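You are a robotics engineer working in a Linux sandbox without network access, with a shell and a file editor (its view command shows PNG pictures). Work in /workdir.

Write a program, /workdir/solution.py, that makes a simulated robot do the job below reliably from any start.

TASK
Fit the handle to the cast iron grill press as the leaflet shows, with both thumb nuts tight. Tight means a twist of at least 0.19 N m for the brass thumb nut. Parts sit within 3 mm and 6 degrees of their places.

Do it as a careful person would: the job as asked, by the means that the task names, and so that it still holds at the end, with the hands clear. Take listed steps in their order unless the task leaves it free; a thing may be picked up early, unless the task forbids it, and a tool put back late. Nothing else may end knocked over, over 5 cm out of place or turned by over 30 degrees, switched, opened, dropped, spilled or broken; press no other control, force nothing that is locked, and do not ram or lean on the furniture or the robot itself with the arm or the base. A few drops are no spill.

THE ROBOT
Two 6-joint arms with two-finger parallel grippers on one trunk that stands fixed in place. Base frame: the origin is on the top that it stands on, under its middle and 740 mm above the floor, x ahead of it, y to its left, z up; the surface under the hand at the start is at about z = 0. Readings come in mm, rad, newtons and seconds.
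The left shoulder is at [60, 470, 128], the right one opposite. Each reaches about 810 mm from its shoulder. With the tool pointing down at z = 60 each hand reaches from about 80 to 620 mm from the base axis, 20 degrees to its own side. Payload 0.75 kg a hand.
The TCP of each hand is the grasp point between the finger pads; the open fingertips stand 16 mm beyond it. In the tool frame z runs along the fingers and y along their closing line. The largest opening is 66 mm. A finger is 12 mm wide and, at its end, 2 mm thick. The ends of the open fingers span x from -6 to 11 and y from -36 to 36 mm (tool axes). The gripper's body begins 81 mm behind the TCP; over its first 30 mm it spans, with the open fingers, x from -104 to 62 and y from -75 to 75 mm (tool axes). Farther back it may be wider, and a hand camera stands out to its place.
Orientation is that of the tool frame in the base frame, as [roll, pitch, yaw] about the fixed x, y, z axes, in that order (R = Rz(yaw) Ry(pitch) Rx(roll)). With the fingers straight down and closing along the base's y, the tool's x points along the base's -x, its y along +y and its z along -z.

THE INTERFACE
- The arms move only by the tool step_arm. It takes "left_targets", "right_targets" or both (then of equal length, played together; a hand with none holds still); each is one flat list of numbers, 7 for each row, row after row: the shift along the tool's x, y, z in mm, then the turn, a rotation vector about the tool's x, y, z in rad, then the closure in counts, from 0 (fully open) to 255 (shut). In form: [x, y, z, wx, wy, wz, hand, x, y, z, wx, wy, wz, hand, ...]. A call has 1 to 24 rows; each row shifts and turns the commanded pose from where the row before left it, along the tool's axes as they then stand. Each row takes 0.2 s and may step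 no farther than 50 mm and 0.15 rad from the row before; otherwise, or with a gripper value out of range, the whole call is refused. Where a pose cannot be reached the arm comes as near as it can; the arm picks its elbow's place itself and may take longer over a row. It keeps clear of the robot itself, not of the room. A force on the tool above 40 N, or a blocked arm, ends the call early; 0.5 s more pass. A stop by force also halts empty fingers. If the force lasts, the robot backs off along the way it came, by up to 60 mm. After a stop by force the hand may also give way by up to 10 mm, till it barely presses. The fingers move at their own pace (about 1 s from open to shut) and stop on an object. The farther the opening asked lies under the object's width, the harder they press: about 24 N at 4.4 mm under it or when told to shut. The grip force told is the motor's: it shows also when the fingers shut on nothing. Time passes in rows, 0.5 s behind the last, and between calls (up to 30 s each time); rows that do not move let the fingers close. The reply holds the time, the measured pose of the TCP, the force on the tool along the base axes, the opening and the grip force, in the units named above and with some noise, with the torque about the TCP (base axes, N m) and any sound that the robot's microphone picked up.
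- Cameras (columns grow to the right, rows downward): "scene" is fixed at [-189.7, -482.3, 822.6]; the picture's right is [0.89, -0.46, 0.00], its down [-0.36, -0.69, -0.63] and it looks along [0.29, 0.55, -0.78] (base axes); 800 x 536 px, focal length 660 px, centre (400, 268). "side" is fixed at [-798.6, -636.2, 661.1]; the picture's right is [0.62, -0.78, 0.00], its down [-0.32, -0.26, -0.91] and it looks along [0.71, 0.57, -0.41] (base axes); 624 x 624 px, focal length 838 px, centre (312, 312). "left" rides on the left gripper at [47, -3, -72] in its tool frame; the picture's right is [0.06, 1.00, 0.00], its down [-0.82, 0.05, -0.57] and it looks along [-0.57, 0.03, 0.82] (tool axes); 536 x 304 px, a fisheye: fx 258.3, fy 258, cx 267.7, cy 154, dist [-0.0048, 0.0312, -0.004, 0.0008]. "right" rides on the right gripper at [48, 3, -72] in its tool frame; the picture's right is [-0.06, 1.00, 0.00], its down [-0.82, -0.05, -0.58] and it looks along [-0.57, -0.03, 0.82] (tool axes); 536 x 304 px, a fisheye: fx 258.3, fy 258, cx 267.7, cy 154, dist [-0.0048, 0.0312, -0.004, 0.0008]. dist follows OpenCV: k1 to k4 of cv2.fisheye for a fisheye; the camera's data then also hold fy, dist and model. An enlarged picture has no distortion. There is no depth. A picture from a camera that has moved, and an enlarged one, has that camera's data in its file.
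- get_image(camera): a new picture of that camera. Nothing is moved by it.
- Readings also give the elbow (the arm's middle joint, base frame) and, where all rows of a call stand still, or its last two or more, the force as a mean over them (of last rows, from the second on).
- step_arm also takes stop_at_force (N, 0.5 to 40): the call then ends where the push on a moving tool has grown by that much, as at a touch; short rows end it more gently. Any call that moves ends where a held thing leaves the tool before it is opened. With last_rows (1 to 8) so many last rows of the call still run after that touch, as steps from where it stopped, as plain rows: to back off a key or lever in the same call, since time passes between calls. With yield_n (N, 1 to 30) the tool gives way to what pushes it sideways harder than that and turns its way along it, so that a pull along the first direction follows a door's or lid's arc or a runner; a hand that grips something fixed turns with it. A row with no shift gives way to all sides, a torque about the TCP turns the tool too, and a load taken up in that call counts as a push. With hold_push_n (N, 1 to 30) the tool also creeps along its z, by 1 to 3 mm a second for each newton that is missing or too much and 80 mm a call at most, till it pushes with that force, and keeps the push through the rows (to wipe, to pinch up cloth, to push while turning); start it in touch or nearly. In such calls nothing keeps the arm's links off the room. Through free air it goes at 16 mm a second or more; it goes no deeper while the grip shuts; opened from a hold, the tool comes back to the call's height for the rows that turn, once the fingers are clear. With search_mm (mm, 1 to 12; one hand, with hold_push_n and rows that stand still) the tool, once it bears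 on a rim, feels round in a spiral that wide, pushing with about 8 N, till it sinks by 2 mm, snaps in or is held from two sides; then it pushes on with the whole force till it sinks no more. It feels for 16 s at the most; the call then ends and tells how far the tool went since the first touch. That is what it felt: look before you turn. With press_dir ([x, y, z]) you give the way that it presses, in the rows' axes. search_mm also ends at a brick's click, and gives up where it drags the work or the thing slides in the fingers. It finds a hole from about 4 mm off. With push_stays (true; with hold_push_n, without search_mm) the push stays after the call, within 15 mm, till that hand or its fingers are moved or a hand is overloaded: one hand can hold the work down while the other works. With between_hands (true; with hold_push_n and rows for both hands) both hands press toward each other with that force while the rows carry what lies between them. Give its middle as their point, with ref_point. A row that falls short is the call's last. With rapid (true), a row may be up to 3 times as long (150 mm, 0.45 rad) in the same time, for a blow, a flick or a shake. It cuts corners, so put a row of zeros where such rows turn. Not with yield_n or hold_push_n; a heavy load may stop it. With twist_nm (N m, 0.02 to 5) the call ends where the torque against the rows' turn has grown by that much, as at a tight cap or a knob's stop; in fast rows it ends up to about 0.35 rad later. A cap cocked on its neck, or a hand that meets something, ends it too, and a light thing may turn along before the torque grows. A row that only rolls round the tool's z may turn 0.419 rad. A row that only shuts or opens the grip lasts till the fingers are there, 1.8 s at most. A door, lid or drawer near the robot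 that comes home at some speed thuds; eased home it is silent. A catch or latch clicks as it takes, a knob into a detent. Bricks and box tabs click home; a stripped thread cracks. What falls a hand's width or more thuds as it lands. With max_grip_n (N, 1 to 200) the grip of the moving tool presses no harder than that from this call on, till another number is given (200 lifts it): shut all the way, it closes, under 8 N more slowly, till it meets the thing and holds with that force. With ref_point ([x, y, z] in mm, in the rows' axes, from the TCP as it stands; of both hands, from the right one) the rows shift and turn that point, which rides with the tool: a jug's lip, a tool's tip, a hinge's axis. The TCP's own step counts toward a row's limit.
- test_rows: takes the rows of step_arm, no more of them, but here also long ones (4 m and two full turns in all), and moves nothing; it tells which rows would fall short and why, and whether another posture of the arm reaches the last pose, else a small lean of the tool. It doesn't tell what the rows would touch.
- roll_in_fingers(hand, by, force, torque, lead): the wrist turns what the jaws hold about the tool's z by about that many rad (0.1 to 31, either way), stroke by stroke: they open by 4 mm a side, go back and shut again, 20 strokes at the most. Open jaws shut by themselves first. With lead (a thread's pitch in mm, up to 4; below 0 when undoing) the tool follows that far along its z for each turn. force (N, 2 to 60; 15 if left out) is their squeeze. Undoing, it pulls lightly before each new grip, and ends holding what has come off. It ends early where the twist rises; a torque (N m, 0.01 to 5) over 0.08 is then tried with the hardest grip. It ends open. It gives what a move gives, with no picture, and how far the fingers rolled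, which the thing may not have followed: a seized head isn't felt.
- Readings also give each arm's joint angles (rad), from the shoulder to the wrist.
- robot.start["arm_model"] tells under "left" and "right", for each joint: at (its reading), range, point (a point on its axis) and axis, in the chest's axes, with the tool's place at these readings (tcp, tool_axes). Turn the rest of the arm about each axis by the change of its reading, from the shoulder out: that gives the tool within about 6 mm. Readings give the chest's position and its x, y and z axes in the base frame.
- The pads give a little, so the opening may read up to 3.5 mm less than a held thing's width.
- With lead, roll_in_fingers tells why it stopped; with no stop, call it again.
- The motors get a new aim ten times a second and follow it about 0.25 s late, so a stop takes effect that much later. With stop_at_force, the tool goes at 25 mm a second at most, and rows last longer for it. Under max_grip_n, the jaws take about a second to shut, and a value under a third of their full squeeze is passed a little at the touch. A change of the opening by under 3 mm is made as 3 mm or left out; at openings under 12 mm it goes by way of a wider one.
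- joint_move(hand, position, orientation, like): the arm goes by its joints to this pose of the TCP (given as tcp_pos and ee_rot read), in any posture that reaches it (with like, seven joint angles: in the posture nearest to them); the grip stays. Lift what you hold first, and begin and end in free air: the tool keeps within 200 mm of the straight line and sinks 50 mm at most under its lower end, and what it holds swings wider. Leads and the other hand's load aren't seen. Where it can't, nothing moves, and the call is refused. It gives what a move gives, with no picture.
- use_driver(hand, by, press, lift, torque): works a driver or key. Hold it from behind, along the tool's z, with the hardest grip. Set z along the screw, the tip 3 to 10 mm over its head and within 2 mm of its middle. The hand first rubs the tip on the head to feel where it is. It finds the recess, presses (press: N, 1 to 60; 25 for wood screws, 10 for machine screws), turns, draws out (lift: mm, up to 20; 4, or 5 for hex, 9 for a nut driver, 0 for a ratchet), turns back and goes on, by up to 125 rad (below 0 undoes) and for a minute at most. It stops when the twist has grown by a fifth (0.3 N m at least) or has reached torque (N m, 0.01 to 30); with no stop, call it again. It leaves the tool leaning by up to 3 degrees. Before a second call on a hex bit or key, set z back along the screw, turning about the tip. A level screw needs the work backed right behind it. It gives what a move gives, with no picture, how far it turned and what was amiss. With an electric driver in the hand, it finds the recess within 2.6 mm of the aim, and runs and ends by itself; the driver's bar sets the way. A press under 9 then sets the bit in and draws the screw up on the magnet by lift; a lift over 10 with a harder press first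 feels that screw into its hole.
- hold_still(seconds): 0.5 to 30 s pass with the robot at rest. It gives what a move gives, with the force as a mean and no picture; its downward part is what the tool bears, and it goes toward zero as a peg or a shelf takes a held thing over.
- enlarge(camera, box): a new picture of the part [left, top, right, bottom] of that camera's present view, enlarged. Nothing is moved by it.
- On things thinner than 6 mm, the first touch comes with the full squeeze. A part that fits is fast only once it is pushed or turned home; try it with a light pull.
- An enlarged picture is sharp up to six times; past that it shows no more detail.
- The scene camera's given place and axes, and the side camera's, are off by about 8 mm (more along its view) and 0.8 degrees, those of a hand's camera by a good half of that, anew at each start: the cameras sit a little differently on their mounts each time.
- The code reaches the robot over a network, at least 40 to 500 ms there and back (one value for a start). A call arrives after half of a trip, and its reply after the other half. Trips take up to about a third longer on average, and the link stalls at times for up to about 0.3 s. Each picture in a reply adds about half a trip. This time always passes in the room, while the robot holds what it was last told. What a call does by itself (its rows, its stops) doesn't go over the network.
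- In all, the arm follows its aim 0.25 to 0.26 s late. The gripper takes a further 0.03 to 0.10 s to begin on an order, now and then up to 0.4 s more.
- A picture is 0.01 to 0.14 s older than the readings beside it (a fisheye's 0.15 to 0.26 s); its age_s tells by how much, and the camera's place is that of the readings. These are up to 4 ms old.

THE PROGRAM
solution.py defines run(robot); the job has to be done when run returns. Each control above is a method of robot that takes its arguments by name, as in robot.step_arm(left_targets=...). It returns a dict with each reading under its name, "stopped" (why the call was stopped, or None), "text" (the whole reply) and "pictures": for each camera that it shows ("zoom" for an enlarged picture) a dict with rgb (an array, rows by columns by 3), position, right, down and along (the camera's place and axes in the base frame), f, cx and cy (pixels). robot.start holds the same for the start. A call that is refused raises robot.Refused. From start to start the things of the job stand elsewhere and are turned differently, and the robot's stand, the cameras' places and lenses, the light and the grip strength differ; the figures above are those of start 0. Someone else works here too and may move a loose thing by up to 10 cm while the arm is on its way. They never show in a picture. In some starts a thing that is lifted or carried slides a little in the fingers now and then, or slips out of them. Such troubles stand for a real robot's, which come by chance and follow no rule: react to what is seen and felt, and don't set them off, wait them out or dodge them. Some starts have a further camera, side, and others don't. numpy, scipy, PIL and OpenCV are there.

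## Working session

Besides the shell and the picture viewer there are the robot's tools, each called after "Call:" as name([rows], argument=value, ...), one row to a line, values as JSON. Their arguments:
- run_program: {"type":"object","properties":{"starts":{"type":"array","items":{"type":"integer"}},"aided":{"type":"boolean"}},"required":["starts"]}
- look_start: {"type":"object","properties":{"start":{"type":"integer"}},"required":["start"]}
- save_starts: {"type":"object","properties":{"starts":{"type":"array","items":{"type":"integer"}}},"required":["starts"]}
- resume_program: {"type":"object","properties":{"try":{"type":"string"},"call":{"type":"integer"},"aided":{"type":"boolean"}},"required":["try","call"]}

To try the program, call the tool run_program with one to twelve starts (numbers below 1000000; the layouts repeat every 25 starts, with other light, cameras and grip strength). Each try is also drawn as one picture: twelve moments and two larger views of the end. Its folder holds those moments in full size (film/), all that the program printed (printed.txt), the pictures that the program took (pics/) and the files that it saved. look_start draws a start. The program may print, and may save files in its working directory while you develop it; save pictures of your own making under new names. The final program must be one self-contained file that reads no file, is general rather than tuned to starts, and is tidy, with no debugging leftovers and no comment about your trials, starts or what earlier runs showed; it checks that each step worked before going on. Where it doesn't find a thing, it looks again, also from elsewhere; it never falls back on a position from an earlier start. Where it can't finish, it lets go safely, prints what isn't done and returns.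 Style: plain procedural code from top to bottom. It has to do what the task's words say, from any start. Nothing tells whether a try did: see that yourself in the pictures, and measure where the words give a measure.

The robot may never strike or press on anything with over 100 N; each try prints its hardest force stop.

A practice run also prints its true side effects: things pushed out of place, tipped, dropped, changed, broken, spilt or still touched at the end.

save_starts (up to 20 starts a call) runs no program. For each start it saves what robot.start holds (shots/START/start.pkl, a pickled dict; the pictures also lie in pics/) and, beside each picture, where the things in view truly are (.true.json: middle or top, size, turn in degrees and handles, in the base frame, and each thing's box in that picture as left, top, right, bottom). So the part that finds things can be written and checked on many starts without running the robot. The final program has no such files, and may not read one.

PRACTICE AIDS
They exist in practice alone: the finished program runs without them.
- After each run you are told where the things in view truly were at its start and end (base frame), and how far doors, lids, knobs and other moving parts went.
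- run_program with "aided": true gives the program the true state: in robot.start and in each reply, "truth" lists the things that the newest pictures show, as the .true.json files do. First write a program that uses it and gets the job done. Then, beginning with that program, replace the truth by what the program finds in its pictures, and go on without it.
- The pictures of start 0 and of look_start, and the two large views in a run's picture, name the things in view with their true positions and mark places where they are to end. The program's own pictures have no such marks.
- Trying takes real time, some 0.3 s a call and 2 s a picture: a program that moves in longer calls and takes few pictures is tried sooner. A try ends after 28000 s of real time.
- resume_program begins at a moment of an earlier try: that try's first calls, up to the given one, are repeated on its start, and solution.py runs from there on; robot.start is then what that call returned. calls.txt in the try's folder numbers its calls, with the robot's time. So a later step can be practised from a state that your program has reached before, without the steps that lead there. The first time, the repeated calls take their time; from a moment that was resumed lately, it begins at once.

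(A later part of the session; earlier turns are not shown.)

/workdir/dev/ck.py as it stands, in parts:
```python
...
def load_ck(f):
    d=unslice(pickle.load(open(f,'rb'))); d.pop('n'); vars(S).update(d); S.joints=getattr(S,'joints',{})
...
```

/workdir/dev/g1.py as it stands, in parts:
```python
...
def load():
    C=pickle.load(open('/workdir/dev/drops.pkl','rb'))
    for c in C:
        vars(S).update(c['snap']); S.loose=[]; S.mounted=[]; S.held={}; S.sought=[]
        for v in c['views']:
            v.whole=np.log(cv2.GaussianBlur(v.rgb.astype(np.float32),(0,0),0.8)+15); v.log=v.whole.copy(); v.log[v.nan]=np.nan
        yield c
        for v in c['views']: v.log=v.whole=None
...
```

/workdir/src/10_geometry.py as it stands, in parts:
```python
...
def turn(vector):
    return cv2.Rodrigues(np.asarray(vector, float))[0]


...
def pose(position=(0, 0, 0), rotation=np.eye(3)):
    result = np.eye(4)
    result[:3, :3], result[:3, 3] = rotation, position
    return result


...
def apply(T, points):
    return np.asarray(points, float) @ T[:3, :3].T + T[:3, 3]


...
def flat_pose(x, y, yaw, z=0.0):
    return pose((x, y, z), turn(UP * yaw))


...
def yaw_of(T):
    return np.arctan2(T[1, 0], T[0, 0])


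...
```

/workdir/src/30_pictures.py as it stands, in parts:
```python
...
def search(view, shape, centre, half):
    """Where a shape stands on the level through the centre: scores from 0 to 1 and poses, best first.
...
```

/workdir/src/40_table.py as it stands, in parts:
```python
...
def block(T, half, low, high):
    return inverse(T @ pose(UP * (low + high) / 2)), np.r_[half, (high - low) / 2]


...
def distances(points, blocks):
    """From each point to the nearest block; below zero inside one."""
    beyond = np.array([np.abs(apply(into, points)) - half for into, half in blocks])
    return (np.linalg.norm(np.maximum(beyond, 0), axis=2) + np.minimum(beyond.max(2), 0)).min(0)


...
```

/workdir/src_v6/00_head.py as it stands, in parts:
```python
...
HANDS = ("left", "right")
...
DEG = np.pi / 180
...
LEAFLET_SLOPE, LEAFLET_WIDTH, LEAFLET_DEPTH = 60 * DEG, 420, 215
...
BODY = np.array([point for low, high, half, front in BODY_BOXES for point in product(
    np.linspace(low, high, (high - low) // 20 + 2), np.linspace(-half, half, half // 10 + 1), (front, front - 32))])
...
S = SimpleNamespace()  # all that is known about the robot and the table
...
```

Call:
run_program(starts=[701,704,706,707,709,711,712,714,715,717,718,720])

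```text
start 701: the program ran to its end; ended at 1106 s after 598 calls; force stops 0; side effects: none; picture: runs/029_start701/film.png
truly, at the start (base frame, mm): grill press plate middle [193.0, -34.0, 44.0], turned -93.0 degrees; wooden press handle middle [128.0, 215.0, 15.0], turned 169.0 degrees; steel standoff middle [127.0, 126.0, 22.0], turned 118.0 degrees; steel standoff middle [230.0, 111.0, 18.0], turned -17.0 degrees; brass thumb nut middle [77.0, -226.0, 12.0], turned -66.0 degrees; brass thumb nut middle [122.0, -273.0, 12.0], turned 89.0 degrees; grill press leaflet middle [381.0, 2.0, 133.0], turned -87.0 degrees; press handle tray middle [135.0, 185.0, 7.0], turned -90.0 degrees; press nut tray middle [135.0, -265.0, 7.0], turned -90.0 degrees
truly, at the end (base frame, mm): grill press plate middle [215.0, -9.0, 44.0], turned -86.0 degrees; wooden press handle middle [214.0, -9.0, 63.0], turned -86.0 degrees; steel standoff middle [212.0, 39.0, 34.0], turned 137.0 degrees; steel standoff middle [218.0, -56.0, 34.0], turned 44.0 degrees; brass thumb nut middle [212.0, 39.0, 81.0], turned -144.0 degrees; brass thumb nut middle [218.0, -57.0, 81.0], turned 68.0 degrees; press nut tray middle [135.0, -265.0, 7.0], turned -90.0 degrees; press handle tray middle [135.0, 185.0, 7.0], turned -90.0 degrees
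The handle is fitted and both nuts are tight.

start 704: the program ran to its end; ended at 1025 s after 566 calls; force stops 0; side effects: none; picture: runs/029_start704/film.png
truly, at the start (base frame, mm): grill press plate middle [118.0, -16.0, 44.0], turned -91.0 degrees; wooden press handle middle [103.0, 227.0, 15.0], turned -90.0 degrees; steel standoff middle [163.0, 210.0, 18.0], turned -28.0 degrees; steel standoff middle [-3.0, 155.0, 22.0], turned 148.0 degrees; brass thumb nut middle [145.0, -178.0, 12.0], turned -25.0 degrees; brass thumb nut middle [147.0, -223.0, 12.0], turned 41.0 degrees; grill press leaflet middle [332.0, -6.0, 133.0], turned -94.0 degrees; press nut tray middle [85.0, -215.0, 7.0], turned -90.0 degrees; press handle tray middle [68.0, 227.0, 7.0], turned -90.0 degrees
truly, at the end (base frame, mm): grill press plate middle [162.0, -12.0, 44.0], turned -88.0 degrees; wooden press handle middle [162.0, -12.0, 63.0], turned -88.0 degrees; steel standoff middle [164.0, -60.0, 34.0], turned 22.0 degrees; steel standoff middle [161.0, 36.0, 34.0], turned 173.0 degrees; brass thumb nut middle [161.0, 36.0, 81.0], turned -148.0 degrees; brass thumb nut middle [164.0, -60.0, 81.0], turned 53.0 degrees; press nut tray middle [85.0, -215.0, 7.0], turned -90.0 degrees; press handle tray middle [68.0, 227.0, 7.0], turned -90.0 degrees
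The handle is fitted and both nuts are tight.

start 706: the program ran to its end; ended at 789 s after 452 calls; force stops 0; side effects: none; picture: runs/029_start706/film.png
truly, at the start (base frame, mm): grill press plate middle [131.0, -61.0, 44.0], turned -84.0 degrees; wooden press handle middle [178.0, 204.0, 15.0], turned -91.0 degrees; steel standoff middle [131.0, 285.0, 22.0], turned 114.0 degrees; steel standoff middle [163.0, 81.0, 18.0], turned -33.0 degrees; brass thumb nut middle [169.0, -287.0, 12.0], turned -150.0 degrees; brass thumb nut middle [174.0, -216.0, 12.0], turned 128.0 degrees; grill press leaflet middle [352.0, -103.0, 133.0], turned -93.0 degrees; press handle tray middle [143.0, 204.0, 7.0], turned -91.0 degrees; press nut tray middle [129.0, -268.0, 7.0], turned -87.0 degrees
truly, at the end (base frame, mm): grill press plate middle [167.0, -67.0, 44.0], turned -104.0 degrees; wooden press handle middle [167.0, -67.0, 63.0], turned -104.0 degrees; steel standoff middle [156.0, -114.0, 34.0], turned 171.0 degrees; steel standoff middle [178.0, -21.0, 34.0], turned -33.0 degrees; brass thumb nut middle [178.0, -21.0, 81.0], turned 157.0 degrees; brass thumb nut middle [156.0, -114.0, 81.0], turned 90.0 degrees; press nut tray middle [129.0, -268.0, 7.0], turned -87.0 degrees; press handle tray middle [143.0, 204.0, 7.0], turned -91.0 degrees; grill press leaflet middle [347.0, -105.0, 133.0], turned -94.0 degrees
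The handle is fitted and both nuts are tight.

start 707: the program ran to its end; ended at 771 s after 449 calls; force stops 0; side effects: none; picture: runs/029_start707/film.png
truly, at the start (base frame, mm): grill press plate middle [165.0, -45.0, 44.0], turned -65.0 degrees; wooden press handle middle [186.0, 182.0, 15.0], turned -88.0 degrees; steel standoff middle [55.0, 191.0, 18.0], turned -90.0 degrees; steel standoff middle [96.0, 289.0, 18.0], turned 116.0 degrees; brass thumb nut middle [183.0, -205.0, 12.0], turned -20.0 degrees; brass thumb nut middle [67.0, -298.0, 12.0], turned -29.0 degrees; grill press leaflet middle [390.0, -113.0, 133.0], turned -94.0 degrees; press nut tray middle [130.0, -258.0, 7.0], turned -98.0 degrees; press handle tray middle [151.0, 181.0, 7.0], turned -88.0 degrees
truly, at the end (base frame, mm): grill press plate middle [185.0, -46.0, 44.0], turned -69.0 degrees; wooden press handle middle [185.0, -46.0, 63.0], turned -69.0 degrees; steel standoff middle [203.0, -90.0, 34.0], turned 7.0 degrees; steel standoff middle [167.0, -1.0, 34.0], turned -161.0 degrees; brass thumb nut middle [167.0, -1.0, 81.0], turned -22.0 degrees; brass thumb nut middle [202.0, -90.0, 81.0], turned -86.0 degrees; press nut tray middle [130.0, -258.0, 7.0], turned -98.0 degrees; press handle tray middle [151.0, 181.0, 7.0], turned -88.0 degrees; grill press leaflet middle [390.0, -113.0, 133.0], turned -94.0 degrees
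The handle is fitted and both nuts are tight.

start 709: the program ran to its end; ended at 693 s after 411 calls; force stops 0; side effects: none; picture: runs/029_start709/film.png
truly, at the start (base frame, mm): grill press plate middle [167.0, -32.0, 44.0], turned -95.0 degrees; wooden press handle middle [170.0, 185.0, 15.0], turned -90.0 degrees; steel standoff middle [63.0, 289.0, 18.0], turned 165.0 degrees; steel standoff middle [107.0, 265.0, 22.0], turned -106.0 degrees; brass thumb nut middle [157.0, -213.0, 12.0], turned -133.0 degrees; brass thumb nut middle [147.0, -263.0, 12.0], turned -89.0 degrees; grill press leaflet middle [383.0, -172.0, 133.0], turned -85.0 degrees; press handle tray middle [135.0, 185.0, 7.0], turned -90.0 degrees; press nut tray middle [142.0, -269.0, 7.0], turned -88.0 degrees
truly, at the end (base frame, mm): grill press plate middle [176.0, -34.0, 44.0], turned -100.0 degrees; wooden press handle middle [177.0, -34.0, 63.0], turned 80.0 degrees; steel standoff middle [168.0, -81.0, 34.0], turned -118.0 degrees; steel standoff middle [185.0, 14.0, 34.0], turned -102.0 degrees; brass thumb nut middle [185.0, 13.0, 81.0], turned 9.0 degrees; brass thumb nut middle [168.0, -81.0, 81.0], turned -167.0 degrees; press nut tray middle [142.0, -269.0, 7.0], turned -88.0 degrees; grill press leaflet middle [383.0, -172.0, 133.0], turned -85.0 degrees; press handle tray middle [135.0, 184.0, 7.0], turned -90.0 degrees; burner tray middle [55.0, -370.0, -144.0], turned -90.0 degrees
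The handle is fitted and both nuts are tight.

start 711: the program ran to its end; ended at 859 s after 449 calls; force stops 0; side effects: none; picture: runs/029_start711/film.png
truly, at the start (base frame, mm): grill press plate middle [138.0, -72.0, 44.0], turned -97.0 degrees; wooden press handle middle [159.0, 187.0, 15.0], turned -82.0 degrees; steel standoff middle [93.0, 262.0, 22.0], turned 44.0 degrees; steel standoff middle [96.0, 105.0, 22.0], turned 128.0 degrees; brass thumb nut middle [114.0, -314.0, 12.0], turned 174.0 degrees; brass thumb nut middle [178.0, -293.0, 12.0], turned 108.0 degrees; grill press leaflet middle [374.0, -52.0, 133.0], turned -85.0 degrees; press nut tray middle [135.0, -265.0, 7.0], turned -90.0 degrees
truly, at the end (base frame, mm): grill press plate middle [165.0, -61.0, 44.0], turned -105.0 degrees; wooden press handle middle [165.0, -61.0, 63.0], turned 75.0 degrees; steel standoff middle [177.0, -15.0, 34.0], turned 103.0 degrees; steel standoff middle [153.0, -108.0, 34.0], turned -172.0 degrees; brass thumb nut middle [177.0, -14.0, 81.0], turned 79.0 degrees; brass thumb nut middle [153.0, -107.0, 81.0], turned 28.0 degrees; press nut tray middle [135.0, -265.0, 7.0], turned -90.0 degrees; press handle tray middle [125.0, 183.0, 7.0], turned -82.0 degrees; grill press leaflet middle [374.0, -52.0, 133.0], turned -85.0 degrees
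The handle is fitted and both nuts are tight.

start 712: the program ran to its end; ended at 674 s after 431 calls; force stops 0; side effects: none; picture: runs/029_start712/film.png
truly, at the start (base frame, mm): grill press plate middle [208.0, -57.0, 44.0], turned -71.0 degrees; wooden press handle middle [206.0, 188.0, 15.0], turned -86.0 degrees; steel standoff middle [278.0, 163.0, 18.0], turned 174.0 degrees; steel standoff middle [143.0, 100.0, 22.0], turned -176.0 degrees; brass thumb nut middle [204.0, -217.0, 12.0], turned -179.0 degrees; brass thumb nut middle [127.0, -264.0, 12.0], turned -128.0 degrees; grill press leaflet middle [439.0, -43.0, 133.0], turned -89.0 degrees; press nut tray middle [182.0, -268.0, 7.0], turned -95.0 degrees; press handle tray middle [171.0, 185.0, 7.0], turned -86.0 degrees
truly, at the end (base frame, mm): grill press plate middle [206.0, -59.0, 44.0], turned -71.0 degrees; wooden press handle middle [206.0, -59.0, 63.0], turned -71.0 degrees; steel standoff middle [190.0, -14.0, 34.0], turned -175.0 degrees; steel standoff middle [222.0, -104.0, 34.0], turned -83.0 degrees; brass thumb nut middle [190.0, -14.0, 81.0], turned 75.0 degrees; brass thumb nut middle [222.0, -104.0, 81.0], turned -146.0 degrees; press nut tray middle [182.0, -268.0, 7.0], turned -95.0 degrees; press handle tray middle [171.0, 185.0, 7.0], turned -86.0 degrees
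The handle is fitted and both nuts are tight.

start 714: the program ran to its end; ended at 701 s after 432 calls; force stops 0; side effects: none; picture: runs/029_start714/film.png
truly, at the start (base frame, mm): grill press plate middle [175.0, -40.0, 44.0], turned -119.0 degrees; wooden press handle middle [126.0, 250.0, 15.0], turned -2.0 degrees; steel standoff middle [50.0, 206.0, 22.0], turned -155.0 degrees; steel standoff middle [96.0, 205.0, 22.0], turned 113.0 degrees; brass thumb nut middle [164.0, -213.0, 12.0], turned 37.0 degrees; brass thumb nut middle [197.0, -298.0, 12.0], turned -46.0 degrees; grill press leaflet middle [391.0, -37.0, 133.0], turned -91.0 degrees; press nut tray middle [132.0, -267.0, 7.0], turned -89.0 degrees; press handle tray middle [125.0, 209.0, 7.0], turned -95.0 degrees
truly, at the end (base frame, mm): grill press plate middle [182.0, -38.0, 44.0], turned -117.0 degrees; wooden press handle middle [182.0, -38.0, 63.0], turned 63.0 degrees; steel standoff middle [204.0, 5.0, 34.0], turned -107.0 degrees; steel standoff middle [160.0, -80.0, 34.0], turned -171.0 degrees; brass thumb nut middle [204.0, 5.0, 81.0], turned 89.0 degrees; brass thumb nut middle [160.0, -80.0, 81.0], turned -80.0 degrees; press nut tray middle [132.0, -267.0, 7.0], turned -89.0 degrees; press handle tray middle [125.0, 209.0, 7.0], turned -95.0 degrees; grill press leaflet middle [391.0, -37.0, 133.0], turned -91.0 degrees
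The handle is fitted and both nuts are tight.

start 715: the program ran to its end; ended at 816 s after 435 calls; force stops 0; side effects: none; picture: runs/029_start715/film.png
truly, at the start (base frame, mm): grill press plate middle [140.0, -68.0, 44.0], turned -80.0 degrees; wooden press handle middle [165.0, 163.0, 15.0], turned 100.0 degrees; steel standoff middle [77.0, 187.0, 22.0], turned 42.0 degrees; steel standoff middle [40.0, 126.0, 18.0], turned -104.0 degrees; brass thumb nut middle [117.0, -210.0, 12.0], turned 22.0 degrees; brass thumb nut middle [166.0, -283.0, 12.0], turned -57.0 degrees; grill press leaflet middle [376.0, 12.0, 133.0], turned -89.0 degrees; press handle tray middle [137.0, 181.0, 7.0], turned -90.0 degrees; press nut tray middle [129.0, -269.0, 7.0], turned -87.0 degrees
truly, at the end (base frame, mm): grill press plate middle [167.0, -74.0, 44.0], turned -95.0 degrees; wooden press handle middle [167.0, -74.0, 63.0], turned -95.0 degrees; steel standoff middle [162.0, -122.0, 34.0], turned 109.0 degrees; steel standoff middle [170.0, -26.0, 34.0], turned -66.0 degrees; brass thumb nut middle [163.0, -122.0, 81.0], turned -25.0 degrees; brass thumb nut middle [170.0, -26.0, 81.0], turned -112.0 degrees; press nut tray middle [130.0, -269.0, 7.0], turned -87.0 degrees; press handle tray middle [137.0, 181.0, 7.0], turned -90.0 degrees; burner tray middle [55.0, -370.0, -144.0], turned -90.0 degrees
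The handle is fitted and both nuts are tight.

start 717: the program ran to its end; ended at 1046 s after 506 calls; force stops 0; side effects: none; picture: runs/029_start717/film.png
truly, at the start (base frame, mm): grill press plate middle [263.0, -32.0, 44.0], turned 91.0 degrees; wooden press handle middle [302.0, 168.0, 15.0], turned -92.0 degrees; steel standoff middle [185.0, 103.0, 22.0], turned -46.0 degrees; steel standoff middle [206.0, 229.0, 22.0], turned 56.0 degrees; brass thumb nut middle [302.0, -219.0, 12.0], turned -136.0 degrees; brass thumb nut middle [250.0, -249.0, 12.0], turned -100.0 degrees; grill press leaflet middle [479.0, -163.0, 133.0], turned -100.0 degrees; press handle tray middle [238.0, 186.0, 7.0], turned -90.0 degrees; press nut tray middle [235.0, -265.0, 7.0], turned -90.0 degrees
truly, at the end (base frame, mm): grill press plate middle [263.0, -34.0, 44.0], turned 90.0 degrees; wooden press handle middle [262.0, -33.0, 63.0], turned -90.0 degrees; steel standoff middle [263.0, 15.0, 34.0], turned -37.0 degrees; steel standoff middle [263.0, -81.0, 34.0], turned 151.0 degrees; brass thumb nut middle [263.0, -82.0, 81.0], turned -161.0 degrees; brass thumb nut middle [263.0, 14.0, 81.0], turned -126.0 degrees; press nut tray middle [235.0, -265.0, 7.0], turned -90.0 degrees; press handle tray middle [239.0, 186.0, 7.0], turned -90.0 degrees; grill press leaflet middle [479.0, -163.0, 133.0], turned -100.0 degrees
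The handle is fitted and both nuts are tight.

start 718: the program ran to its end; ended at 763 s after 418 calls; force stops 0; side effects: none; picture: runs/029_start718/film.png
truly, at the start (base frame, mm): grill press plate middle [147.0, -53.0, 44.0], turned -113.0 degrees; wooden press handle middle [170.0, 185.0, 15.0], turned -90.0 degrees; steel standoff middle [120.0, 111.0, 22.0], turned -61.0 degrees; steel standoff middle [69.0, 269.0, 22.0], turned -100.0 degrees; brass thumb nut middle [165.0, -308.0, 12.0], turned 28.0 degrees; brass thumb nut middle [135.0, -231.0, 12.0], turned -137.0 degrees; grill press leaflet middle [391.0, -105.0, 133.0], turned -84.0 degrees; press nut tray middle [155.0, -254.0, 7.0], turned -90.0 degrees; press handle tray middle [135.0, 185.0, 7.0], turned -90.0 degrees
truly, at the end (base frame, mm): grill press plate middle [171.0, -49.0, 44.0], turned -102.0 degrees; wooden press handle middle [171.0, -49.0, 63.0], turned -102.0 degrees; steel standoff middle [181.0, -1.0, 34.0], turned -29.0 degrees; steel standoff middle [161.0, -95.0, 34.0], turned -24.0 degrees; brass thumb nut middle [161.0, -96.0, 81.0], turned 25.0 degrees; brass thumb nut middle [181.0, -2.0, 81.0], turned -159.0 degrees; press nut tray middle [155.0, -254.0, 7.0], turned -90.0 degrees; press handle tray middle [135.0, 186.0, 7.0], turned -90.0 degrees; grill press leaflet middle [391.0, -105.0, 133.0], turned -84.0 degrees
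The handle is fitted and both nuts are tight.

start 720: the program ran to its end; ended at 794 s after 428 calls; force stops 0; side effects: none; picture: runs/029_start720/film.png
truly, at the start (base frame, mm): grill press plate middle [143.0, -55.0, 44.0], turned -94.0 degrees; wooden press handle middle [170.0, 185.0, 15.0], turned -90.0 degrees; steel standoff middle [69.0, 120.0, 22.0], turned 111.0 degrees; steel standoff middle [125.0, 259.0, 22.0], turned -24.0 degrees; brass thumb nut middle [153.0, -249.0, 12.0], turned 100.0 degrees; brass thumb nut middle [207.0, -237.0, 12.0], turned -76.0 degrees; grill press leaflet middle [385.0, 21.0, 133.0], turned -82.0 degrees; press handle tray middle [135.0, 185.0, 7.0], turned -90.0 degrees; press nut tray middle [138.0, -256.0, 7.0], turned -93.0 degrees
truly, at the end (base frame, mm): grill press plate middle [168.0, -48.0, 44.0], turned -106.0 degrees; wooden press handle middle [168.0, -47.0, 63.0], turned -106.0 degrees; steel standoff middle [182.0, -2.0, 34.0], turned 124.0 degrees; steel standoff middle [155.0, -94.0, 34.0], turned 34.0 degrees; brass thumb nut middle [182.0, -2.0, 81.0], turned 78.0 degrees; brass thumb nut middle [155.0, -94.0, 81.0], turned -149.0 degrees; press nut tray middle [138.0, -256.0, 7.0], turned -93.0 degrees; press handle tray middle [135.0, 185.0, 7.0], turned -90.0 degrees
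The handle is fitted and both nuts are tight.
```

```bash
cd /workdir; for s in 701 704 706 707 709 711 712 714 715 717 718 720; do echo == $s $(grep TIGHT runs/029_start$s/notes.txt | awk '{print $NF}'); grep -E "MISHAP|push|examine|stage|<|Trace" runs/029_start$s/notes.txt | cut -c1-175; done; grep -E "reach|pull|look |plate " runs/029_start701/notes.txt | cut -c1-200 | tail -40
```

```text
== 701 0.2375 0.2375
[129 257s]    <step_arm> ['stopped in row 8 (left hand): the held thing left the tool; the commanded pose is now the measured one'] stopped in row 8 (left hand): the held thin
[129 257s] MISHAP the standoff slipped out of the fingers
[142 284s] examine standoff [247.84  40.32  16.53] -80 [257.3   50.21   2.03] 102
[150 305s] examine standoff [217.84  35.82  16.53] 132 [242.95  39.66  19.62] 89
[150 305s] stage left 90 [306.   334.     7.85]
[183 392s] examine standoff [306.   316.     7.85] 79 [307.57 315.29   8.49] 91
[183 392s] stage left 0 [306.  302.    0.1]
[211 464s] examine standoff [306.  302.   18.1] 211 [304.85 300.92  18.06] 1
[494 940s] MISHAP a nut is not where it was
[562 1053s] MISHAP a nut did not take the twist asked for
== 704 0.21849999999999997 0.1995
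[140 286s] stage left 0 [194.  162.    0.1]
[170 348s] examine standoff [194.  162.   18.1] 185 [191.75 161.22  17.98] 1
[208 418s] examine standoff [160.33 210.9   17.91] 184 [160.7  210.71  18.04] 0
== 706 0.21849999999999997 0.2375
== 707 0.2375 0.21849999999999997
== 709 0.2375 0.2375
== 711 0.2375 0.2375
== 712 0.21849999999999997 0.2375
== 714 0.2375 0.2375
== 715 0.2375 0.2375
== 717 0.21849999999999997 0.21849999999999997
[455 949s] MISHAP a nut did not take the twist asked for
== 718 0.2375 0.2375
== 720 0.2375 0.2375
[8 15s] plate right True 1.0 117 0.9 [ 0.62 -0.05 -0.07  1.7  -1.38  0.13] [ 0.77 -0.07  0.89] [187.16 -28.69] 88.24
[11 22s] plate right True 1.0 109 0.5 [ 0.79 -0.07  0.18  1.3  -1.83  0.06] [ 1.39 -0.31 -0.8 ] [188.96 -28.62] 88.19
[15 27s] plate right True 0.98 106 0.3 [ 0.81 -0.12  0.21  1.27 -1.93  0.07] [ 1.23 -0.01 -0.5 ] [189.28 -28.07] 88.19
[19 39s] plate right True 1.0 113 0.3 [ 0.78 -0.12  0.33  1.31 -2.02  0.05] [ 1.27 -0.11 -0.87] [189.21 -28.32] 88.22
[26 58s] plate right True 1.0 94 0.3 [ 0.77 -0.18  0.44  1.4  -1.99 -0.04] [ 1.41  0.04 -0.87] [188.83 -28.64] 88.26
[30 64s] plate right True 0.9 105 0.4 [ 0.73 -0.23  0.54  1.44 -1.99 -0.05] [ 1.72 -0.18 -1.36] [188.42 -29.53] 88.23
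[34 73s] plate right True 1.0 112 0.3 [ 0.71 -0.18  0.53  1.43 -1.97 -0.11] [ 1.6  -0.12 -1.5 ] [188.35 -29.76] 88.27
[38 80s] look right [ 120. -210.] [('nut', [76.6, -223.7, 3.7], 1.88), ('nut', [122.4, -269.4, 3.7], 1.81)] 2 [ 135.58 -261.26]
[41 86s] look right [ 210. -170.] [('nut', [122.6, -269.6, 3.6], 1.87)] 2 [ 136.61 -261.33]
[44 92s] look right [  40. -220.] [('nut', [76.4, -223.8, 3.7], 1.94), ('nut', [122.2, -270.2, 4.1], 1.72)] 2 [ 134.89 -261.46]
[49 104s] plate left True 1.0 127 1.0 [-0.08 -0.06  0.26 -0.7   2.37 -1.15] [-0.71  1.22  1.07] [192.96 -31.58] 87.71
[52 111s] plate left True 0.98 107 1.0 [-0.76 -0.14  0.31 -0.31  2.43 -1.41] [2.78 2.04 4.18] [191.65 -31.65] 87.95
[56 117s] plate left True 0.99 107 0.5 [-0.79 -0.21  0.44 -0.26  2.18 -1.46] [3.42 2.   4.36] [191.86 -32.07] 88.0
[61 129s] plate left True 1.0 112 0.5 [-0.67 -0.23  0.25 -0.36  2.45 -1.46] [3.35 1.93 5.89] [191.75 -31.9 ] 87.98
[65 133s] plate left True 1.0 108 0.3 [-0.72 -0.2   0.23 -0.37  2.49 -1.47] [3.55 1.93 5.93] [191.66 -31.77] 87.97
[70 145s] plate left True 0.98 120 0.6 [-0.89 -0.25  0.3  -0.24  2.56 -1.59] [3.96 1.98 5.81] [191.43 -31.42] 87.93
[74 154s] plate left True 1.0 117 0.5 [-0.87 -0.17  0.27 -0.14  2.51 -1.59] [3.87 1.96 5.75] [191.37 -31.44] 87.95
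[78 163s] look left [120. 210.] [('handle', [121.9, 215.2, 4.3], 1.65), ('standoff', [122.4, 126.9, 3.8], 1.83), ('standoff', [225.1, 114.2, -0.3], 1.56)] 5 [129.5  186.25]
[81 170s] look left [210. 170.] [('standoff', [122.7, 127.0, 3.8], 1.83), ('standoff', [225.5, 113.8, -0.3], 1.9)] 5 [130.62 186.08]
[84 177s] look left [ 40. 220.] [('handle', [121.8, 215.2, 4.4], 1.77), ('standoff', [225.6, 113.9, 0.3], 1.41), ('standoff', [121.9, 126.7, 4.0], 1.43)] 5 [128.84 186.52]
[84 177s] reach 0.0 [0. 0. 0.] None [16, 35]
[84 177s] CHECKPOINT reach call 84
[87 185s] look left [121.86 126.68] [('standoff', [123.0, 127.3, 3.8], 1.88), ('standoff', [226.2, 114.5, -0.0], 1.37)] 5 [130.05 186.63]
[102 210s] plate left True 0.97 75 0.1 [-0.86 -0.16  0.26 -0.15  2.51 -1.59] [3.9  1.92 5.72] [191.35 -31.37] 87.96
[119 235s] look left [226.24 114.54] [('standoff', [225.8, 114.5, -0.5], 1.89)] 4 [130.27 186.56]
[134 263s] look left [225.34 115.82] [('handle', [123.0, 216.3, 4.8], 1.53)] 3 [130.49 186.37]
[230 506s] plate left True 1.0 85 0.4 [-0.82 -0.12  0.18 -0.13  2.55 -1.64] [3.88 1.89 5.55] [191.54 -31.13] 88.07
[250 535s] look left [122.98 216.26] [('handle', [121.9, 215.2, 5.3], 1.7)] 3 [129.05 186.11]
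[267 566s] plate left True 1.0 40 0.5 [-0.87 -0.2   0.28 -0.1   2.48 -1.55] [3.74 1.58 5.88] [190.82 -31.62] 88.06
[272 570s] plate left True 1.0 38 0.3 [-0.8  -0.19  0.28 -0.23  2.46 -1.41] [3.74 1.69 5.73] [191.2  -31.43] 88.06
[293 607s] look right [  76.36 -223.81] [('nut', [77.5, -225.5, 3.8], 1.94), ('nut', [123.0, -271.6, 4.2], 1.69)] 2 [ 136.01 -263.54]
[312 638s] plate right True 1.0 78 0.2 [ 0.36 -0.26  0.62  1.4  -1.97 -0.28] [ 1.67 -0.17 -1.6 ] [191.21 -31.75] 88.07
[330 663s] look right [ 122.96 -271.63] [('nut', [123.1, -271.5, 3.5], 1.87)] 1 [ 136.15 -263.37]
[346 689s] plate right True 0.85 61 0.3 [ 0.35 -0.25  0.61  1.36 -1.98 -0.23] [ 1.71 -0.1  -1.52] [190.94 -31.89] 88.13
[362 708s] plate right True 0.87 76 0.3 [ 0.36 -0.21  0.56  1.35 -1.93 -0.21] [ 1.62 -0.08 -1.73] [191.2  -32.11] 88.2
[434 833s] plate right True 0.87 75 0.3 [ 0.38 -0.19  0.57  1.32 -1.94 -0.23] [ 1.61 -0.06 -1.71] [191.28 -31.04] 88.11
[500 954s] plate right False 0.02 2 1.2 [ 0.43 -0.21  0.61  1.38 -1.94 -0.23] [ 1.65 -0.04 -1.73] [193.48 -30.98] 88.12
[503 957s] plate right True 0.9 110 0.4 [ 0.36 -0.2   0.56  1.37 -1.94 -0.26] [ 1.62 -0.07 -1.74] [213.59  -5.37] 95.09
[506 962s] plate right True 0.84 70 0.6 [ 0.37 -0.19  0.51  1.32 -1.9  -0.17] [ 1.54 -0.05 -1.51] [213.35  -5.74] 95.06
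[568 1061s] plate right True 0.85 70 0.5 [ 0.44 -0.2   0.51  1.33 -1.87 -0.21] [ 1.52 -0.06 -1.44] [212.46  -5.92] 94.89
```

```bash
cd /workdir && sed -n '/CHECKPOINT n2/,$p' runs/029_start701/notes.txt | cut -c1-170; python3 - <<'E'
import pickle,numpy as np
np.set_printoptions(precision=2,suppress=True,linewidth=200)
L=pickle.load(open('/workdir/runs/029_start701/log.pkl','rb'))['log']
for e in L[478:500]+L[525:598]:
    r=e['r']; a=e['args']
    if e['name']=='step_arm':
        rows=np.reshape(a['right_targets'],(-1,7))
        if 'twist_nm' in a or e['n']<500: print(e['n'],round(r['time_s']),len(rows),rows[:,:6].sum(0),rows[-1,6],a.get('twist_nm'),np.array(r['right_tcp_pos']),round(r['right_joint angles'][-1],2),r['right_force'],r['right_torque'],r['right_finger_gap'],r['right_grasp_force'],(r['stopped'] or '')[:110])
E
```

```text
[358 703s] CHECKPOINT n2 call 358
[362 708s] plate right True 0.87 76 0.3 [ 0.36 -0.21  0.56  1.35 -1.93 -0.21] [ 1.62 -0.08 -1.73] [191.2  -32.11] 88.2
[364 710s]    on nut [ 0.18  0.18 80.34] 0.88 100
[364 710s] screw right 1 [-0.  0.]
[368 718s]    creep 0.84
[369 718s]    on nut [ 0.69 -0.79 79.47] 0.92 110
[371 722s]   took [-0.55 -0.22 -0.92  0.01  0.52  0.13] 22.1
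[375 731s]    creep 1.41
[376 731s]    on nut [ 0.8  -0.21 78.72] 0.93 111
[381 738s]   took [-0.08  0.31  0.55  0.33  0.29  0.35] 22.1
[385 748s]    creep 0.86
[386 748s]    on nut [ 0.22 -0.39 77.71] 0.88 105
[390 754s]   took [-0.32 -0.74 -0.4   0.03  0.37 -0.11] 22.1
[394 765s]    creep 1.07
[395 765s]    on nut [ 0.67 -0.1  76.72] 0.9 107
[398 769s]   took [-0.35 -0.09 -1.2  -0.01  0.12 -0.05] 22.4
[402 778s]    creep 0.85
[403 778s]    on nut [ 0.6  -0.2  76.26] 0.87 104
[405 781s]   took [-0.23 -0.12 -0.85 -0.01  0.35  2.86] 22.7
[409 790s]    creep 1.17
[410 790s]    on nut [-0.02  0.28 74.89] 0.87 104
[414 796s]   took [ 0.01  0.6  -1.05  0.63  0.23 -0.28] 22.7
[418 807s]    creep 0.98
[419 807s]    on nut [ 0.04 -0.18 74.23] 0.92 109
[420 809s]   took [ 0.34  0.63 -0.57  0.52  0.16 -0.32] 23.0
[425 818s]    on nut [-0.58  1.15 73.74] 0.83 100
[427 821s]   took [-0.67  0.21  0.17  0.66  0.48 -3.61] 23.0
[428 825s] TIGHT 0.2375
[430 829s] CHECKPOINT t1 call 430
[434 833s] plate right True 0.87 75 0.3 [ 0.38 -0.19  0.57  1.32 -1.94 -0.23] [ 1.61 -0.06 -1.71] [191.28 -31.04] 88.11
[436 835s]    on nut [-0.01  0.6  80.03] 0.87 99
[436 835s] screw right -1 [-0.  0.]
[440 842s]    creep 1.28
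[441 842s]    on nut [ 0.61 -0.45 79.33] 0.89 107
[445 848s]   took [-0.51 -0.05 -0.5  -0.72  0.29 -4.89] 22.1
[449 858s]    creep 1.05
[450 858s]    on nut [ 0.3  -0.22 78.37] 0.91 109
[451 860s]   took [-0.63 -0.39 -0.58 -0.95  0.25  0.01] 22.4
[455 868s]    creep 0.94
[456 868s]    on nut [ 0.16 -0.04 77.51] 0.88 105
[460 874s]   took [-0.07  0.23 -0.01 -0.52  0.25  1.9 ] 22.7
[464 882s]    creep 1.17
[465 882s]    on nut [-0.04  0.08 76.45] 0.9 108
[466 884s]   took [ 0.03  0.4  -0.28 -0.56  0.1  -0.42] 22.7
[470 892s]    creep 1.0
[471 892s]    on nut [-0.44  0.21 75.41] 0.87 104
[472 894s]   took [ 0.38  0.94 -1.4  -0.31 -0.02 -0.59] 22.7
[476 905s]    creep 1.1
[477 905s]    on nut [-0.09  0.12 74.97] 0.93 112
[482 912s]   took [-0.68 -0.39 -0.05 -0.66  0.2  -1.3 ] 22.7
[486 924s]    creep 1.09
[487 924s]    on nut [-0.24 -0.14 73.79] 0.9 108
[489 927s]   took [-0.31 -0.57  0.27 -0.58  0.47 -4.72] 22.4
[493 940s]    creep 1.23
[494 940s]    on nut [-0.7  -1.34 74.08] 0.03 4
[494 940s] MISHAP a nut is not where it was
[500 954s] plate right False 0.02 2 1.2 [ 0.43 -0.21  0.61  1.38 -1.94 -0.23] [ 1.65 -0.04 -1.73] [193.48 -30.98] 88.12
[503 957s]    creep 0.66
[503 957s] plate right True 0.9 110 0.4 [ 0.36 -0.2   0.56  1.37 -1.94 -0.26] [ 1.62 -0.07 -1.74] [213.59  -5.37] 95.09
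[506 962s] plate right True 0.84 70 0.6 [ 0.37 -0.19  0.51  1.32 -1.9  -0.17] [ 1.54 -0.05 -1.51] [213.35  -5.74] 95.06
[508 964s]    on nut [-0.05  0.05 73.62] 0.84 95
[508 964s] screw right -1 [-0.  0.]
[513 973s]    creep 1.13
[514 973s]    on nut [ 0.07 -0.54 73.12] 0.86 103
[518 979s]   took [ 0.    0.38  0.06 -0.09  0.03  1.36] 22.4
[523 985s]    on nut [-0.47  1.54 73.79] 0.81 96
[527 990s]   took [ 0.63  0.61  1.93 -0.16 -0.59  4.27] 22.4
[531 997s]    on nut [-0.28  0.87 73.8 ] 0.84 100
[534 1002s]   took [ 0.38  0.41 -0.48 -0.41 -0.25  3.  ] 22.4
[538 1009s]    creep 0.53
[538 1009s]    on nut [ 0.05  0.18 73.59] 0.82 98
[541 1013s]   took [ 0.5   0.71  0.21 -0.54 -0.22  1.41] 22.7
[545 1021s]    on nut [-0.04  0.15 73.68] 0.82 98
[547 1024s]   took [-0.82  0.45  0.03 -0.5   0.28 -1.39] 23.0
[551 1031s]    on nut [-0.15  0.15 73.7 ] 0.89 103
[553 1034s]   took [-0.15  0.23 -0.07 -0.44  0.09  1.74] 23.0
[557 1042s]    on nut [ 0.21  0.14 73.62] 0.81 96
[561 1048s]   took [ 0.23  0.68  0.17 -0.18  0.41 -1.09] 23.0
[562 1053s] MISHAP a nut did not take the twist asked for
[568 1061s]    creep 0.38
[568 1061s] plate right True 0.85 70 0.5 [ 0.44 -0.2   0.51  1.33 -1.87 -0.21] [ 1.52 -0.06 -1.44] [212.46  -5.92] 94.89
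[570 1062s]    creep 0.53
[570 1062s]    on nut [ 0.07  0.03 74.41] 0.78 88
[570 1062s] screw right -1 [-0.  0.]
[575 1071s]    creep 0.87
[576 1071s]    on nut [ 0.34 -0.82 73.34] 0.9 108
[580 1077s]   took [-0.23  0.12 -0.31 -0.57  0.08  0.42] 23.0
[585 1083s]    on nut [-0.71  1.67 73.87] 0.78 93
[588 1087s]   took [-1.06  0.2  -0.61 -0.43 -0.38 -5.11] 23.0
[592 1093s]    creep 0.76
[592 1093s]    on nut [ 0.22  0.57 73.87] 0.79 94
[593 1095s]   took [-0.44  0.51 -0.99 -0.35 -0.26 -0.1 ] 23.0
[594 1098s] TIGHT 0.2375
[596 1102s] CHECKPOINT t2 call 596
479 909 3 [ 0.67  0.11  0.57  0.    0.   -0.09] 128.0 None [196.  -82.8  95.1] -2.88 [0.9, 4.2, 1.5] [0.04, 0.03, 0.04] 32.6 0.0 
480 910 3 [-1.54 -0.18 -0.09  0.   -0.01  0.1 ] 128.0 None [195.2 -85.8  94.9] -2.78 [-0.3, -1.6, -1.0] [0.09, -0.02, 0.08] 32.6 0.0 
481 911 3 [ 1.22  0.02  0.19  0.    0.01 -0.03] 128.0 None [196.5 -83.8  95.1] -2.81 [0.8, 2.1, -0.2] [-0.09, 0.1, -0.07] 32.6 0.1 
482 912 1 [0 0 0 0 0 0] 255 None [196.1 -83.8  95.1] -2.81 [-1.4, -2.9, -0.4] [0.1, -0.14, -0.04] 22.7 20.6 
483 920 24 [0.  0.  0.  0.  0.  5.6] 255.0 0.14 [194.7 -83.5  94.1] 2.78 [0.3, -1.1, -0.5] [-0.06, 0.01, 0.1] 22.4 20.8 
484 921 1 [0 0 0 0 0 0] 128 None [194.4 -84.9  94.3] 2.79 [-1.0, -4.7, -1.9] [0.11, 0.03, 0.06] 32.3 0.1 
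485 924 14 [ 0.    0.    0.    0.    0.   -5.59] 128.0 None [195.7 -84.4  94.6] -2.79 [-0.5, 0.3, -1.0] [0.07, 0.05, -0.08] 32.3 0.1 
488 926 3 [ 0.32  0.06  0.54 -0.    0.   -0.07] 128.0 None [196.2 -84.2  94.6] -2.87 [1.3, 3.4, 1.0] [-0.04, 0.04, 0.03] 32.3 0.0 
489 927 1 [0 0 0 0 0 0] 255 None [195.9 -83.8  94.8] -2.87 [0.8, 2.5, 0.6] [-0.04, 0.11, 0.06] 22.4 20.9 
490 934 24 [0.  0.  0.  0.  0.  5.6] 255.0 0.14 [193.9 -80.3  95.6] 2.72 [0.4, 7.7, 0.1] [-0.1, 0.11, 0.01] 8.3 20.6 
491 936 1 [0 0 0 0 0 0] 128 None [194.  -81.   95.7] 2.73 [-1.5, -1.8, -0.5] [0.13, 0.01, -0.01] 33.3 0.1 
492 940 14 [ 0.    0.    0.    0.    0.   -5.52] 128.0 None [197.3 -85.   95.4] -2.79 [0.4, -1.3, 0.1] [0.02, -0.05, -0.05] 33.3 0.1 
495 943 8 [  0.62   2.33 -52.09  -0.     0.     0.01] 128.0 None [197.8 -84.6 146.3] -2.79 [1.2, 2.5, -0.5] [-0.06, 0.08, 0.0] 33.3 0.0 
496 945 1 [0 0 0 0 0 0] 0 None [198.2 -84.1 146.3] -2.79 [1.1, 2.8, 0.1] [-0.05, 0.07, 0.01] 65.9 0.1 
498 951 24 [ 10.28  -1.76 -10.19  -0.01   0.     3.14] 0.0 None [210.  -87.  156.8] 0.3 [-0.8, -4.3, -0.9] [-0.07, 0.07, 0.04] 65.9 0.1 
499 954 9 [-0.12 -4.2  -5.3   0.    0.    0.9 ] 0.0 None [212.6 -87.7 160. ] 1.21 [0.9, 0.5, -0.5] [0.02, 0.03, 0.03] 65.9 0.1 
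528 995 11 [0.  0.  0.  0.  0.  0.5] 255.0 0.2375 [217.7 -58.7  93. ] 1.52 [-1.7, 0.1, -0.9] [-0.09, 0.18, 0.15] 21.8 21.1 
535 1006 11 [0.  0.  0.  0.  0.  0.5] 255.0 0.2375 [218.6 -59.2  95. ] 1.52 [-0.7, -0.1, -0.3] [-0.14, 0.01, 0.19] 22.1 21.1 
542 1019 11 [0.  0.  0.  0.  0.  0.5] 255.0 0.21849999999999997 [218.4 -59.4  94.6] 1.49 [-3.0, -3.2, 0.2] [-0.1, -0.01, 0.18] 22.1 20.7 
548 1029 11 [0.  0.  0.  0.  0.  0.5] 255.0 0.21849999999999997 [220.4 -60.   94.6] 1.44 [-0.8, 0.5, 2.0] [-0.17, 0.06, 0.27] 22.7 21.3 
554 1040 11 [0.  0.  0.  0.  0.  0.5] 255.0 0.1995 [219.2 -59.2  94.9] 1.49 [-1.0, -0.3, 0.2] [-0.13, 0.01, 0.04] 22.4 21.0 
562 1053 11 [0.  0.  0.  0.  0.  0.5] 255.0 0.1995 [219.3 -59.4  94.8] 1.45 [-1.1, 0.5, -0.5] [-0.16, -0.01, 0.25] 22.4 20.8 
581 1078 24 [0.  0.  0.  0.  0.  5.6] 255.0 0.14 [224.6 -59.2  95.1] -2.4 [-0.8, 0.0, 0.0] [-0.03, -0.02, -0.13] 22.1 21.3 stopped in row 3 (right hand): the torque grew by the amount asked; the commanded pose is now the measured one
589 1091 11 [0.  0.  0.  0.  0.  0.5] 255.0 0.2375 [221.9 -60.7  95.1] 1.35 [0.5, -1.6, -0.4] [0.02, 0.02, 0.29] 22.4 20.6 
594 1098 11 [0.  0.  0.  0.  0.  0.5] 255.0 0.2375 [222.5 -60.4  95.7] 1.31 [1.1, 2.9, 2.2] [-0.06, 0.05, -0.17] 22.1 21.2 stopped in row 9 (right hand): the torque grew by the amount asked; the commanded pose is now the measured one
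```

```bash
cd /workdir && cat > dev/tw.py <<'E'
import pickle,numpy as np,glob,re,sys
for d in sorted(sum((glob.glob(f'/workdir/runs/{r}_start*') for r in sys.argv[1:]),[])):
    try: L=pickle.load(open(d+'/log.pkl','rb'))['log']
    except Exception: continue
    out=[]; g=0
    for e in L:
        a,r=e['args'],e['r']
        if 'twist_nm' in a:
            h='left' if 'left_targets' in a else 'right'; rows=np.reshape(a[h+'_targets'],(-1,7)); m=re.search(r'row (\d+)',r['stopped'] or ''); g=r[h+'_grasp_force']
            gap=r[h+'_finger_gap']; t=r[h+'_torque'][2]
            if a['twist_nm']<0.19: out.append((f'C{m[1]}/{len(rows)}' if m else f'{t:.2f}'[1:] if t>0 else f'{t:.2f}')+(f'(gap{gap})' if gap<21.5 else ''))
            else: out.append((f'T{m[1]}\n       ' if m else f'[{t:.2f}]')+(f'(gap{gap})' if gap<21.5 else ''))
    print(d[-12:],h,g,'\n       ',' '.join(out).rstrip())
E
python3 dev/tw.py 026 029
```

```text
026_start500 left 33.1 
        .10 .13 .06 .09 .14 .09 C19/24 T10
        .07 .13 .11 .08 .13 .10 C21/24 T9
026_start502 right 32.6 
        .13 .09 .08 .09 .09 .08 C20/24 [0.26] T5
        .10 .14 .14 .12 .13 .14 C24/24 T10
026_start503 right 32.8 
        .04 .01 .03 .05 .06 .04 C24/24 T9
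        .09 .07 .10 .07 .07 .09 C21/24 T4
026_start505 right 24.5 
        .07 .07 .09 .09 .11 .09 C19/24 T11
        .08 .08 .08 .10 .05 .11 C20/24 [0.10] [0.31] [0.24](gap21.3) T3
026_start508 right 30.0 
        .05 .07 .06 .03 .04 .09 C20/24 [0.30] T3
        .09 .14 .05 .08 .08 .06 C20/24 T3
026_start510 left 27.5 
        .08 .04 .04 .05 .08 .09 C24/24 [0.21] [0.25] [0.25] [0.20] T3
        .07 .04 .04 .06 .10 .06 C24/24 [0.17] T3
026_start513 right 32.9 
        .06 .06 .11 .07 .08 .10 C21/24 T3
        .09 .10 .08 .05 .07 .11 C23/24 T3
026_start516 left 26.1 
        .09 .10 .09 .04 .10 .14 C24/24 T3
        .12 .11 .10 .09 .09 .10 C20/24 [0.28](gap21.4) T3
026_start519 right 33.2 
        .03 .07 .09 .06 .08 .10 C24/24 [0.31] [0.27](gap21.4) T3
        .09 .07 .05 .07 .06 .11 C20/24 T3
026_start521 right 33.7 
        .08 .14 .04 .10 .06 .05 C20/24 T3
        .09 .05 .12 .10 .13 .08 C24/24 [0.23](gap20.9) [0.38] [0.33] T3
026_start522 left 33.0 
        .09 .10 .03 .08 .04 .03 C20/24 T5
        .07 .09 .06 .08 .09 .07 C19/24 T3
026_start524 right 32.8 
        .08 .04 .08 .09 .06 .07 C20/24 T6
        .07 .08 .10 .08 .08 .03 C20/24 T5
029_start701 right 21.2 
        .07 .04 .10 .07 .03 .06 C23/24 T11
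        .11 .03 .07 .09 .10 .10 .01(gap8.3) C3/24 [0.15] [0.19] [0.18] [0.27] [0.04] [0.25] C3/24 [0.29] T9
029_start704 right 21.6 
        .09 .10 .08 .11 .08 .04 C21/24 [0.30] [0.27] T9
        .06 .06 .06 .10 .06 .08 C20/24 [0.17] [0.25] [0.19] [0.18] [0.24] T3
029_start706 left 32.4 
        .09 .12 .08 .06 .09 .14 C24/24 [0.27] [0.24] [0.27] T3
        .09 .11 .08 .09 .10 .07 C22/24 [0.20](gap21.1) T4
029_start707 right 33.0 
        .07 .10 .13 .13 .11 .07 C19/24 T3
        .10 .08 .07 .10 .12 .10 C20/24 [0.19](gap21.2) [0.28](gap21.2) T3
029_start709 right 29.8 
        .06 .06 .10 .02 .05 .07 C23/24 T6
        .07 .06 .07 .11 .09 .12 C23/24 T4
029_start711 right 33.4 
        .12 .09 .08 .11 .08 .13 C21/24 T4
        .12 .09 .04 .09 .08 .10 C24/24 T10
029_start712 right 22.5 
        .10 .11 .08 .08 .03 .08 C20/24 [0.27] [0.31] T8
        .08 .08 .08 .09 .03 .10 C21/24 T7
029_start714 right 33.0 
        .07 .06 .03 .07 .05 .11 C20/24 T3
        .11 .12 .12 .10 .13 .16 C22/24 T11
029_start715 left 33.1 
        .14 .08 .13 .11 .08 .12 C20/24 T3
        .08 .08 .08 .08 .06 .06 C21/24 T7
029_start717 right 23.7 
        .05 .06 .06 .08 .11 .09 C22/24 [0.30] [0.22] T3
        .11 .10 .09 .08 .12 .10 C21/24 [0.30] [0.30] [0.34] [0.34] [0.27] [0.26] C3/24 [0.10](gap21.2) [0.28] [0.25] T3
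029_start718 right 30.8 
        .09 .09 .06 .10 .05 .08 C21/24 T11
        .10 .08 .07 .11 .10 .06 C24/24 [0.38] T11
029_start720 right 33.2 
        .10 .08 .10 .08 .06 .04 C19/24 T4
        .06 .04 .12 .06 .09 .10 C24/24 T11
```

```bash
cd /workdir && cat > dev/g8.py <<'E'
import sys; sys.path.insert(0,'/workdir/dev')
from ck import *
def trace(run,mid,yaw,limit=12):
    load_ck(f'/workdir/runs/{run}/ck_prep.pkl'); L=pickle.load(open(f'/workdir/runs/{run}/log.pkl','rb'))['log']
    est=S.leaflet; b=np.radians(yaw+90); foot=np.array(mid)-96.5*np.array([np.cos(b),np.sin(b)])
    print(run,'estimated',est[0][:2,3].round(),round(yaw_of(est[0])/DEG,1),est[1],'true',foot.round(),yaw+90)
    blk=[block(flat_pose(*foot,b)@pose(rotation=turn([0,-LEAFLET_SLOPE,0]))@pose([150,0,0]),(150,210),-20,0)]
    pts=np.vstack([BODY,list(product((-40,40),(-40,40),(-140,-170,-200,-240))),[[0,33,16],[0,-33,16]]]); prev=None
    for e in L:
        for h in HANDS:
            rows=np.reshape(e['args'].get(h+'_targets',[]),(-1,7))
            if len(rows) and prev:
                T=pose(prev[h+'_tcp_pos'],Rotation.from_euler('xyz',prev[h+'_ee_rot']).as_matrix()); d=[]
                for r in rows: T=T@pose(r[:3],turn(r[3:6])); d.append((distances(apply(T,pts),blk).min(),T[:3,3].round().tolist()))
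                if min(d)[0]<limit: print(e['n'],h,len(rows),np.argmin([x[0] for x in d]),min(d),e['r'][h+'_force'])
        prev=e['last']
if __name__=='__main__': trace(sys.argv[1],eval(sys.argv[2]),float(sys.argv[3]),float(sys.argv[4]))
E
python3 dev/g8.py 029_start706 "(352,-103)" -93 25; head -30 runs/029_start706/notes.txt | cut -c1-60; grep -E "pull|reach" runs/029_start706/notes.txt | cut -c1-170
```

```text
029_start706 estimated [247. -95.] -5.0 230.0 true [256. -98.] -3.0
85 left 24 23 (np.float64(14.75820305195063), [180.0, -11.0, 51.0]) [-7.1, 7.5, 4.9]
87 left 14 11 (np.float64(14.436867575897082), [179.0, -15.0, 51.0]) [-4.5, 3.6, -0.1]
88 left 1 0 (np.float64(18.699074803257957), [176.0, -15.0, 55.0]) [-0.8, 1.1, 0.2]
89 left 12 0 (np.float64(16.620107833263404), [191.0, -15.0, 74.0]) [2.8, -7.7, 1.6]
[8 14s] plate right True 1.0 125 1.2 [ 0.   -0.11 -0.23  2.0
[11 20s]    creep 0.3
[11 20s] plate right True 1.0 114 0.4 [-0.15 -0.08 -0.14  2.
[14 27s]    creep 0.41
[14 27s] plate right True 0.95 105 1.0 [-0.13 -0.08 -0.05  2
[18 39s]    creep 0.41
[18 39s] plate right True 1.0 115 0.4 [-0.04 -0.11 -0.18  2.
[21 43s]    creep 0.48
[21 43s] plate right True 0.97 90 0.4 [-0.05 -0.18 -0.21  2.
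[25 54s]    creep 0.75
[25 54s] plate right True 0.81 99 0.6 [-0.04 -0.19 -0.29  1.
[29 63s]    creep 0.56
[29 63s] plate right True 1.0 116 0.6 [-0.02 -0.1  -0.24  1.
[30 63s]    creep 0.64
[30 63s] fingers right 0.57 25 0.5 [4.01 0.05 0.15] [ 3.99  
[33 69s] look right [ 120. -210.] [('nut', [171.4, -211.9, 3
[36 75s]    creep 0.38
[36 75s] look right [ 210. -170.] [('nut', [171.3, -211.3, 3
[39 80s]    creep 0.34
[39 80s] look right [  40. -220.] [('nut', [170.2, -212.5, 4
[44 92s]    creep 0.42
[44 92s] plate left True 0.99 137 1.0 [-0.22 -0.07  0.17 -2.
[47 98s]    creep 0.48
[47 98s] plate left True 0.95 90 2.1 [ 0.88 -0.09  0.02 -2.5
[50 104s]    creep 0.37
[50 104s] plate left True 0.99 104 0.7 [ 0.97 -0.06  0.02 -2
[54 117s]    creep 0.48
[54 117s] plate left True 1.0 109 0.4 [ 1.08 -0.09 -0.04 -2.
[57 120s] plate left True 1.0 85 0.7 [ 1.17  0.09 -0.12 -2.8
[61 131s]    creep 0.64
[76 162s] reach 56.6 [0. 0. 0.] (-1, 45) [-16, -41]
[80 171s] pull left -1 45 1.6 [ 6.15 12.  ]
[86 187s]   pulled 7 5.6 [ 7.37  3.89 -1.06] [-5.1, 4.6, -0.4]
[87 190s]   pulled 14.374937199442968 5.6 [-0.5   4.39 -1.02] [-4.5, 3.6, -0.1]
[93 199s] reach 6.2 [31.65 -3.99 -0.29] (-1, 6) [2, 2]
[97 205s] pull left -1 6 1.6 [79.54  6.  ]
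[102 216s]   pulled 7 5.6 [ 4.8   0.83 -0.74] [-5.1, 5.1, 0.4]
[103 219s]   pulled 11.804123135757465 5.6 [ 0.15  2.8  -0.8 ] [-1.9, -2.7, 1.6]
[109 228s] reach 1.8 [35.85 -5.66 -0.33] None [4, 7]
[109 228s] CHECKPOINT reach call 109
```

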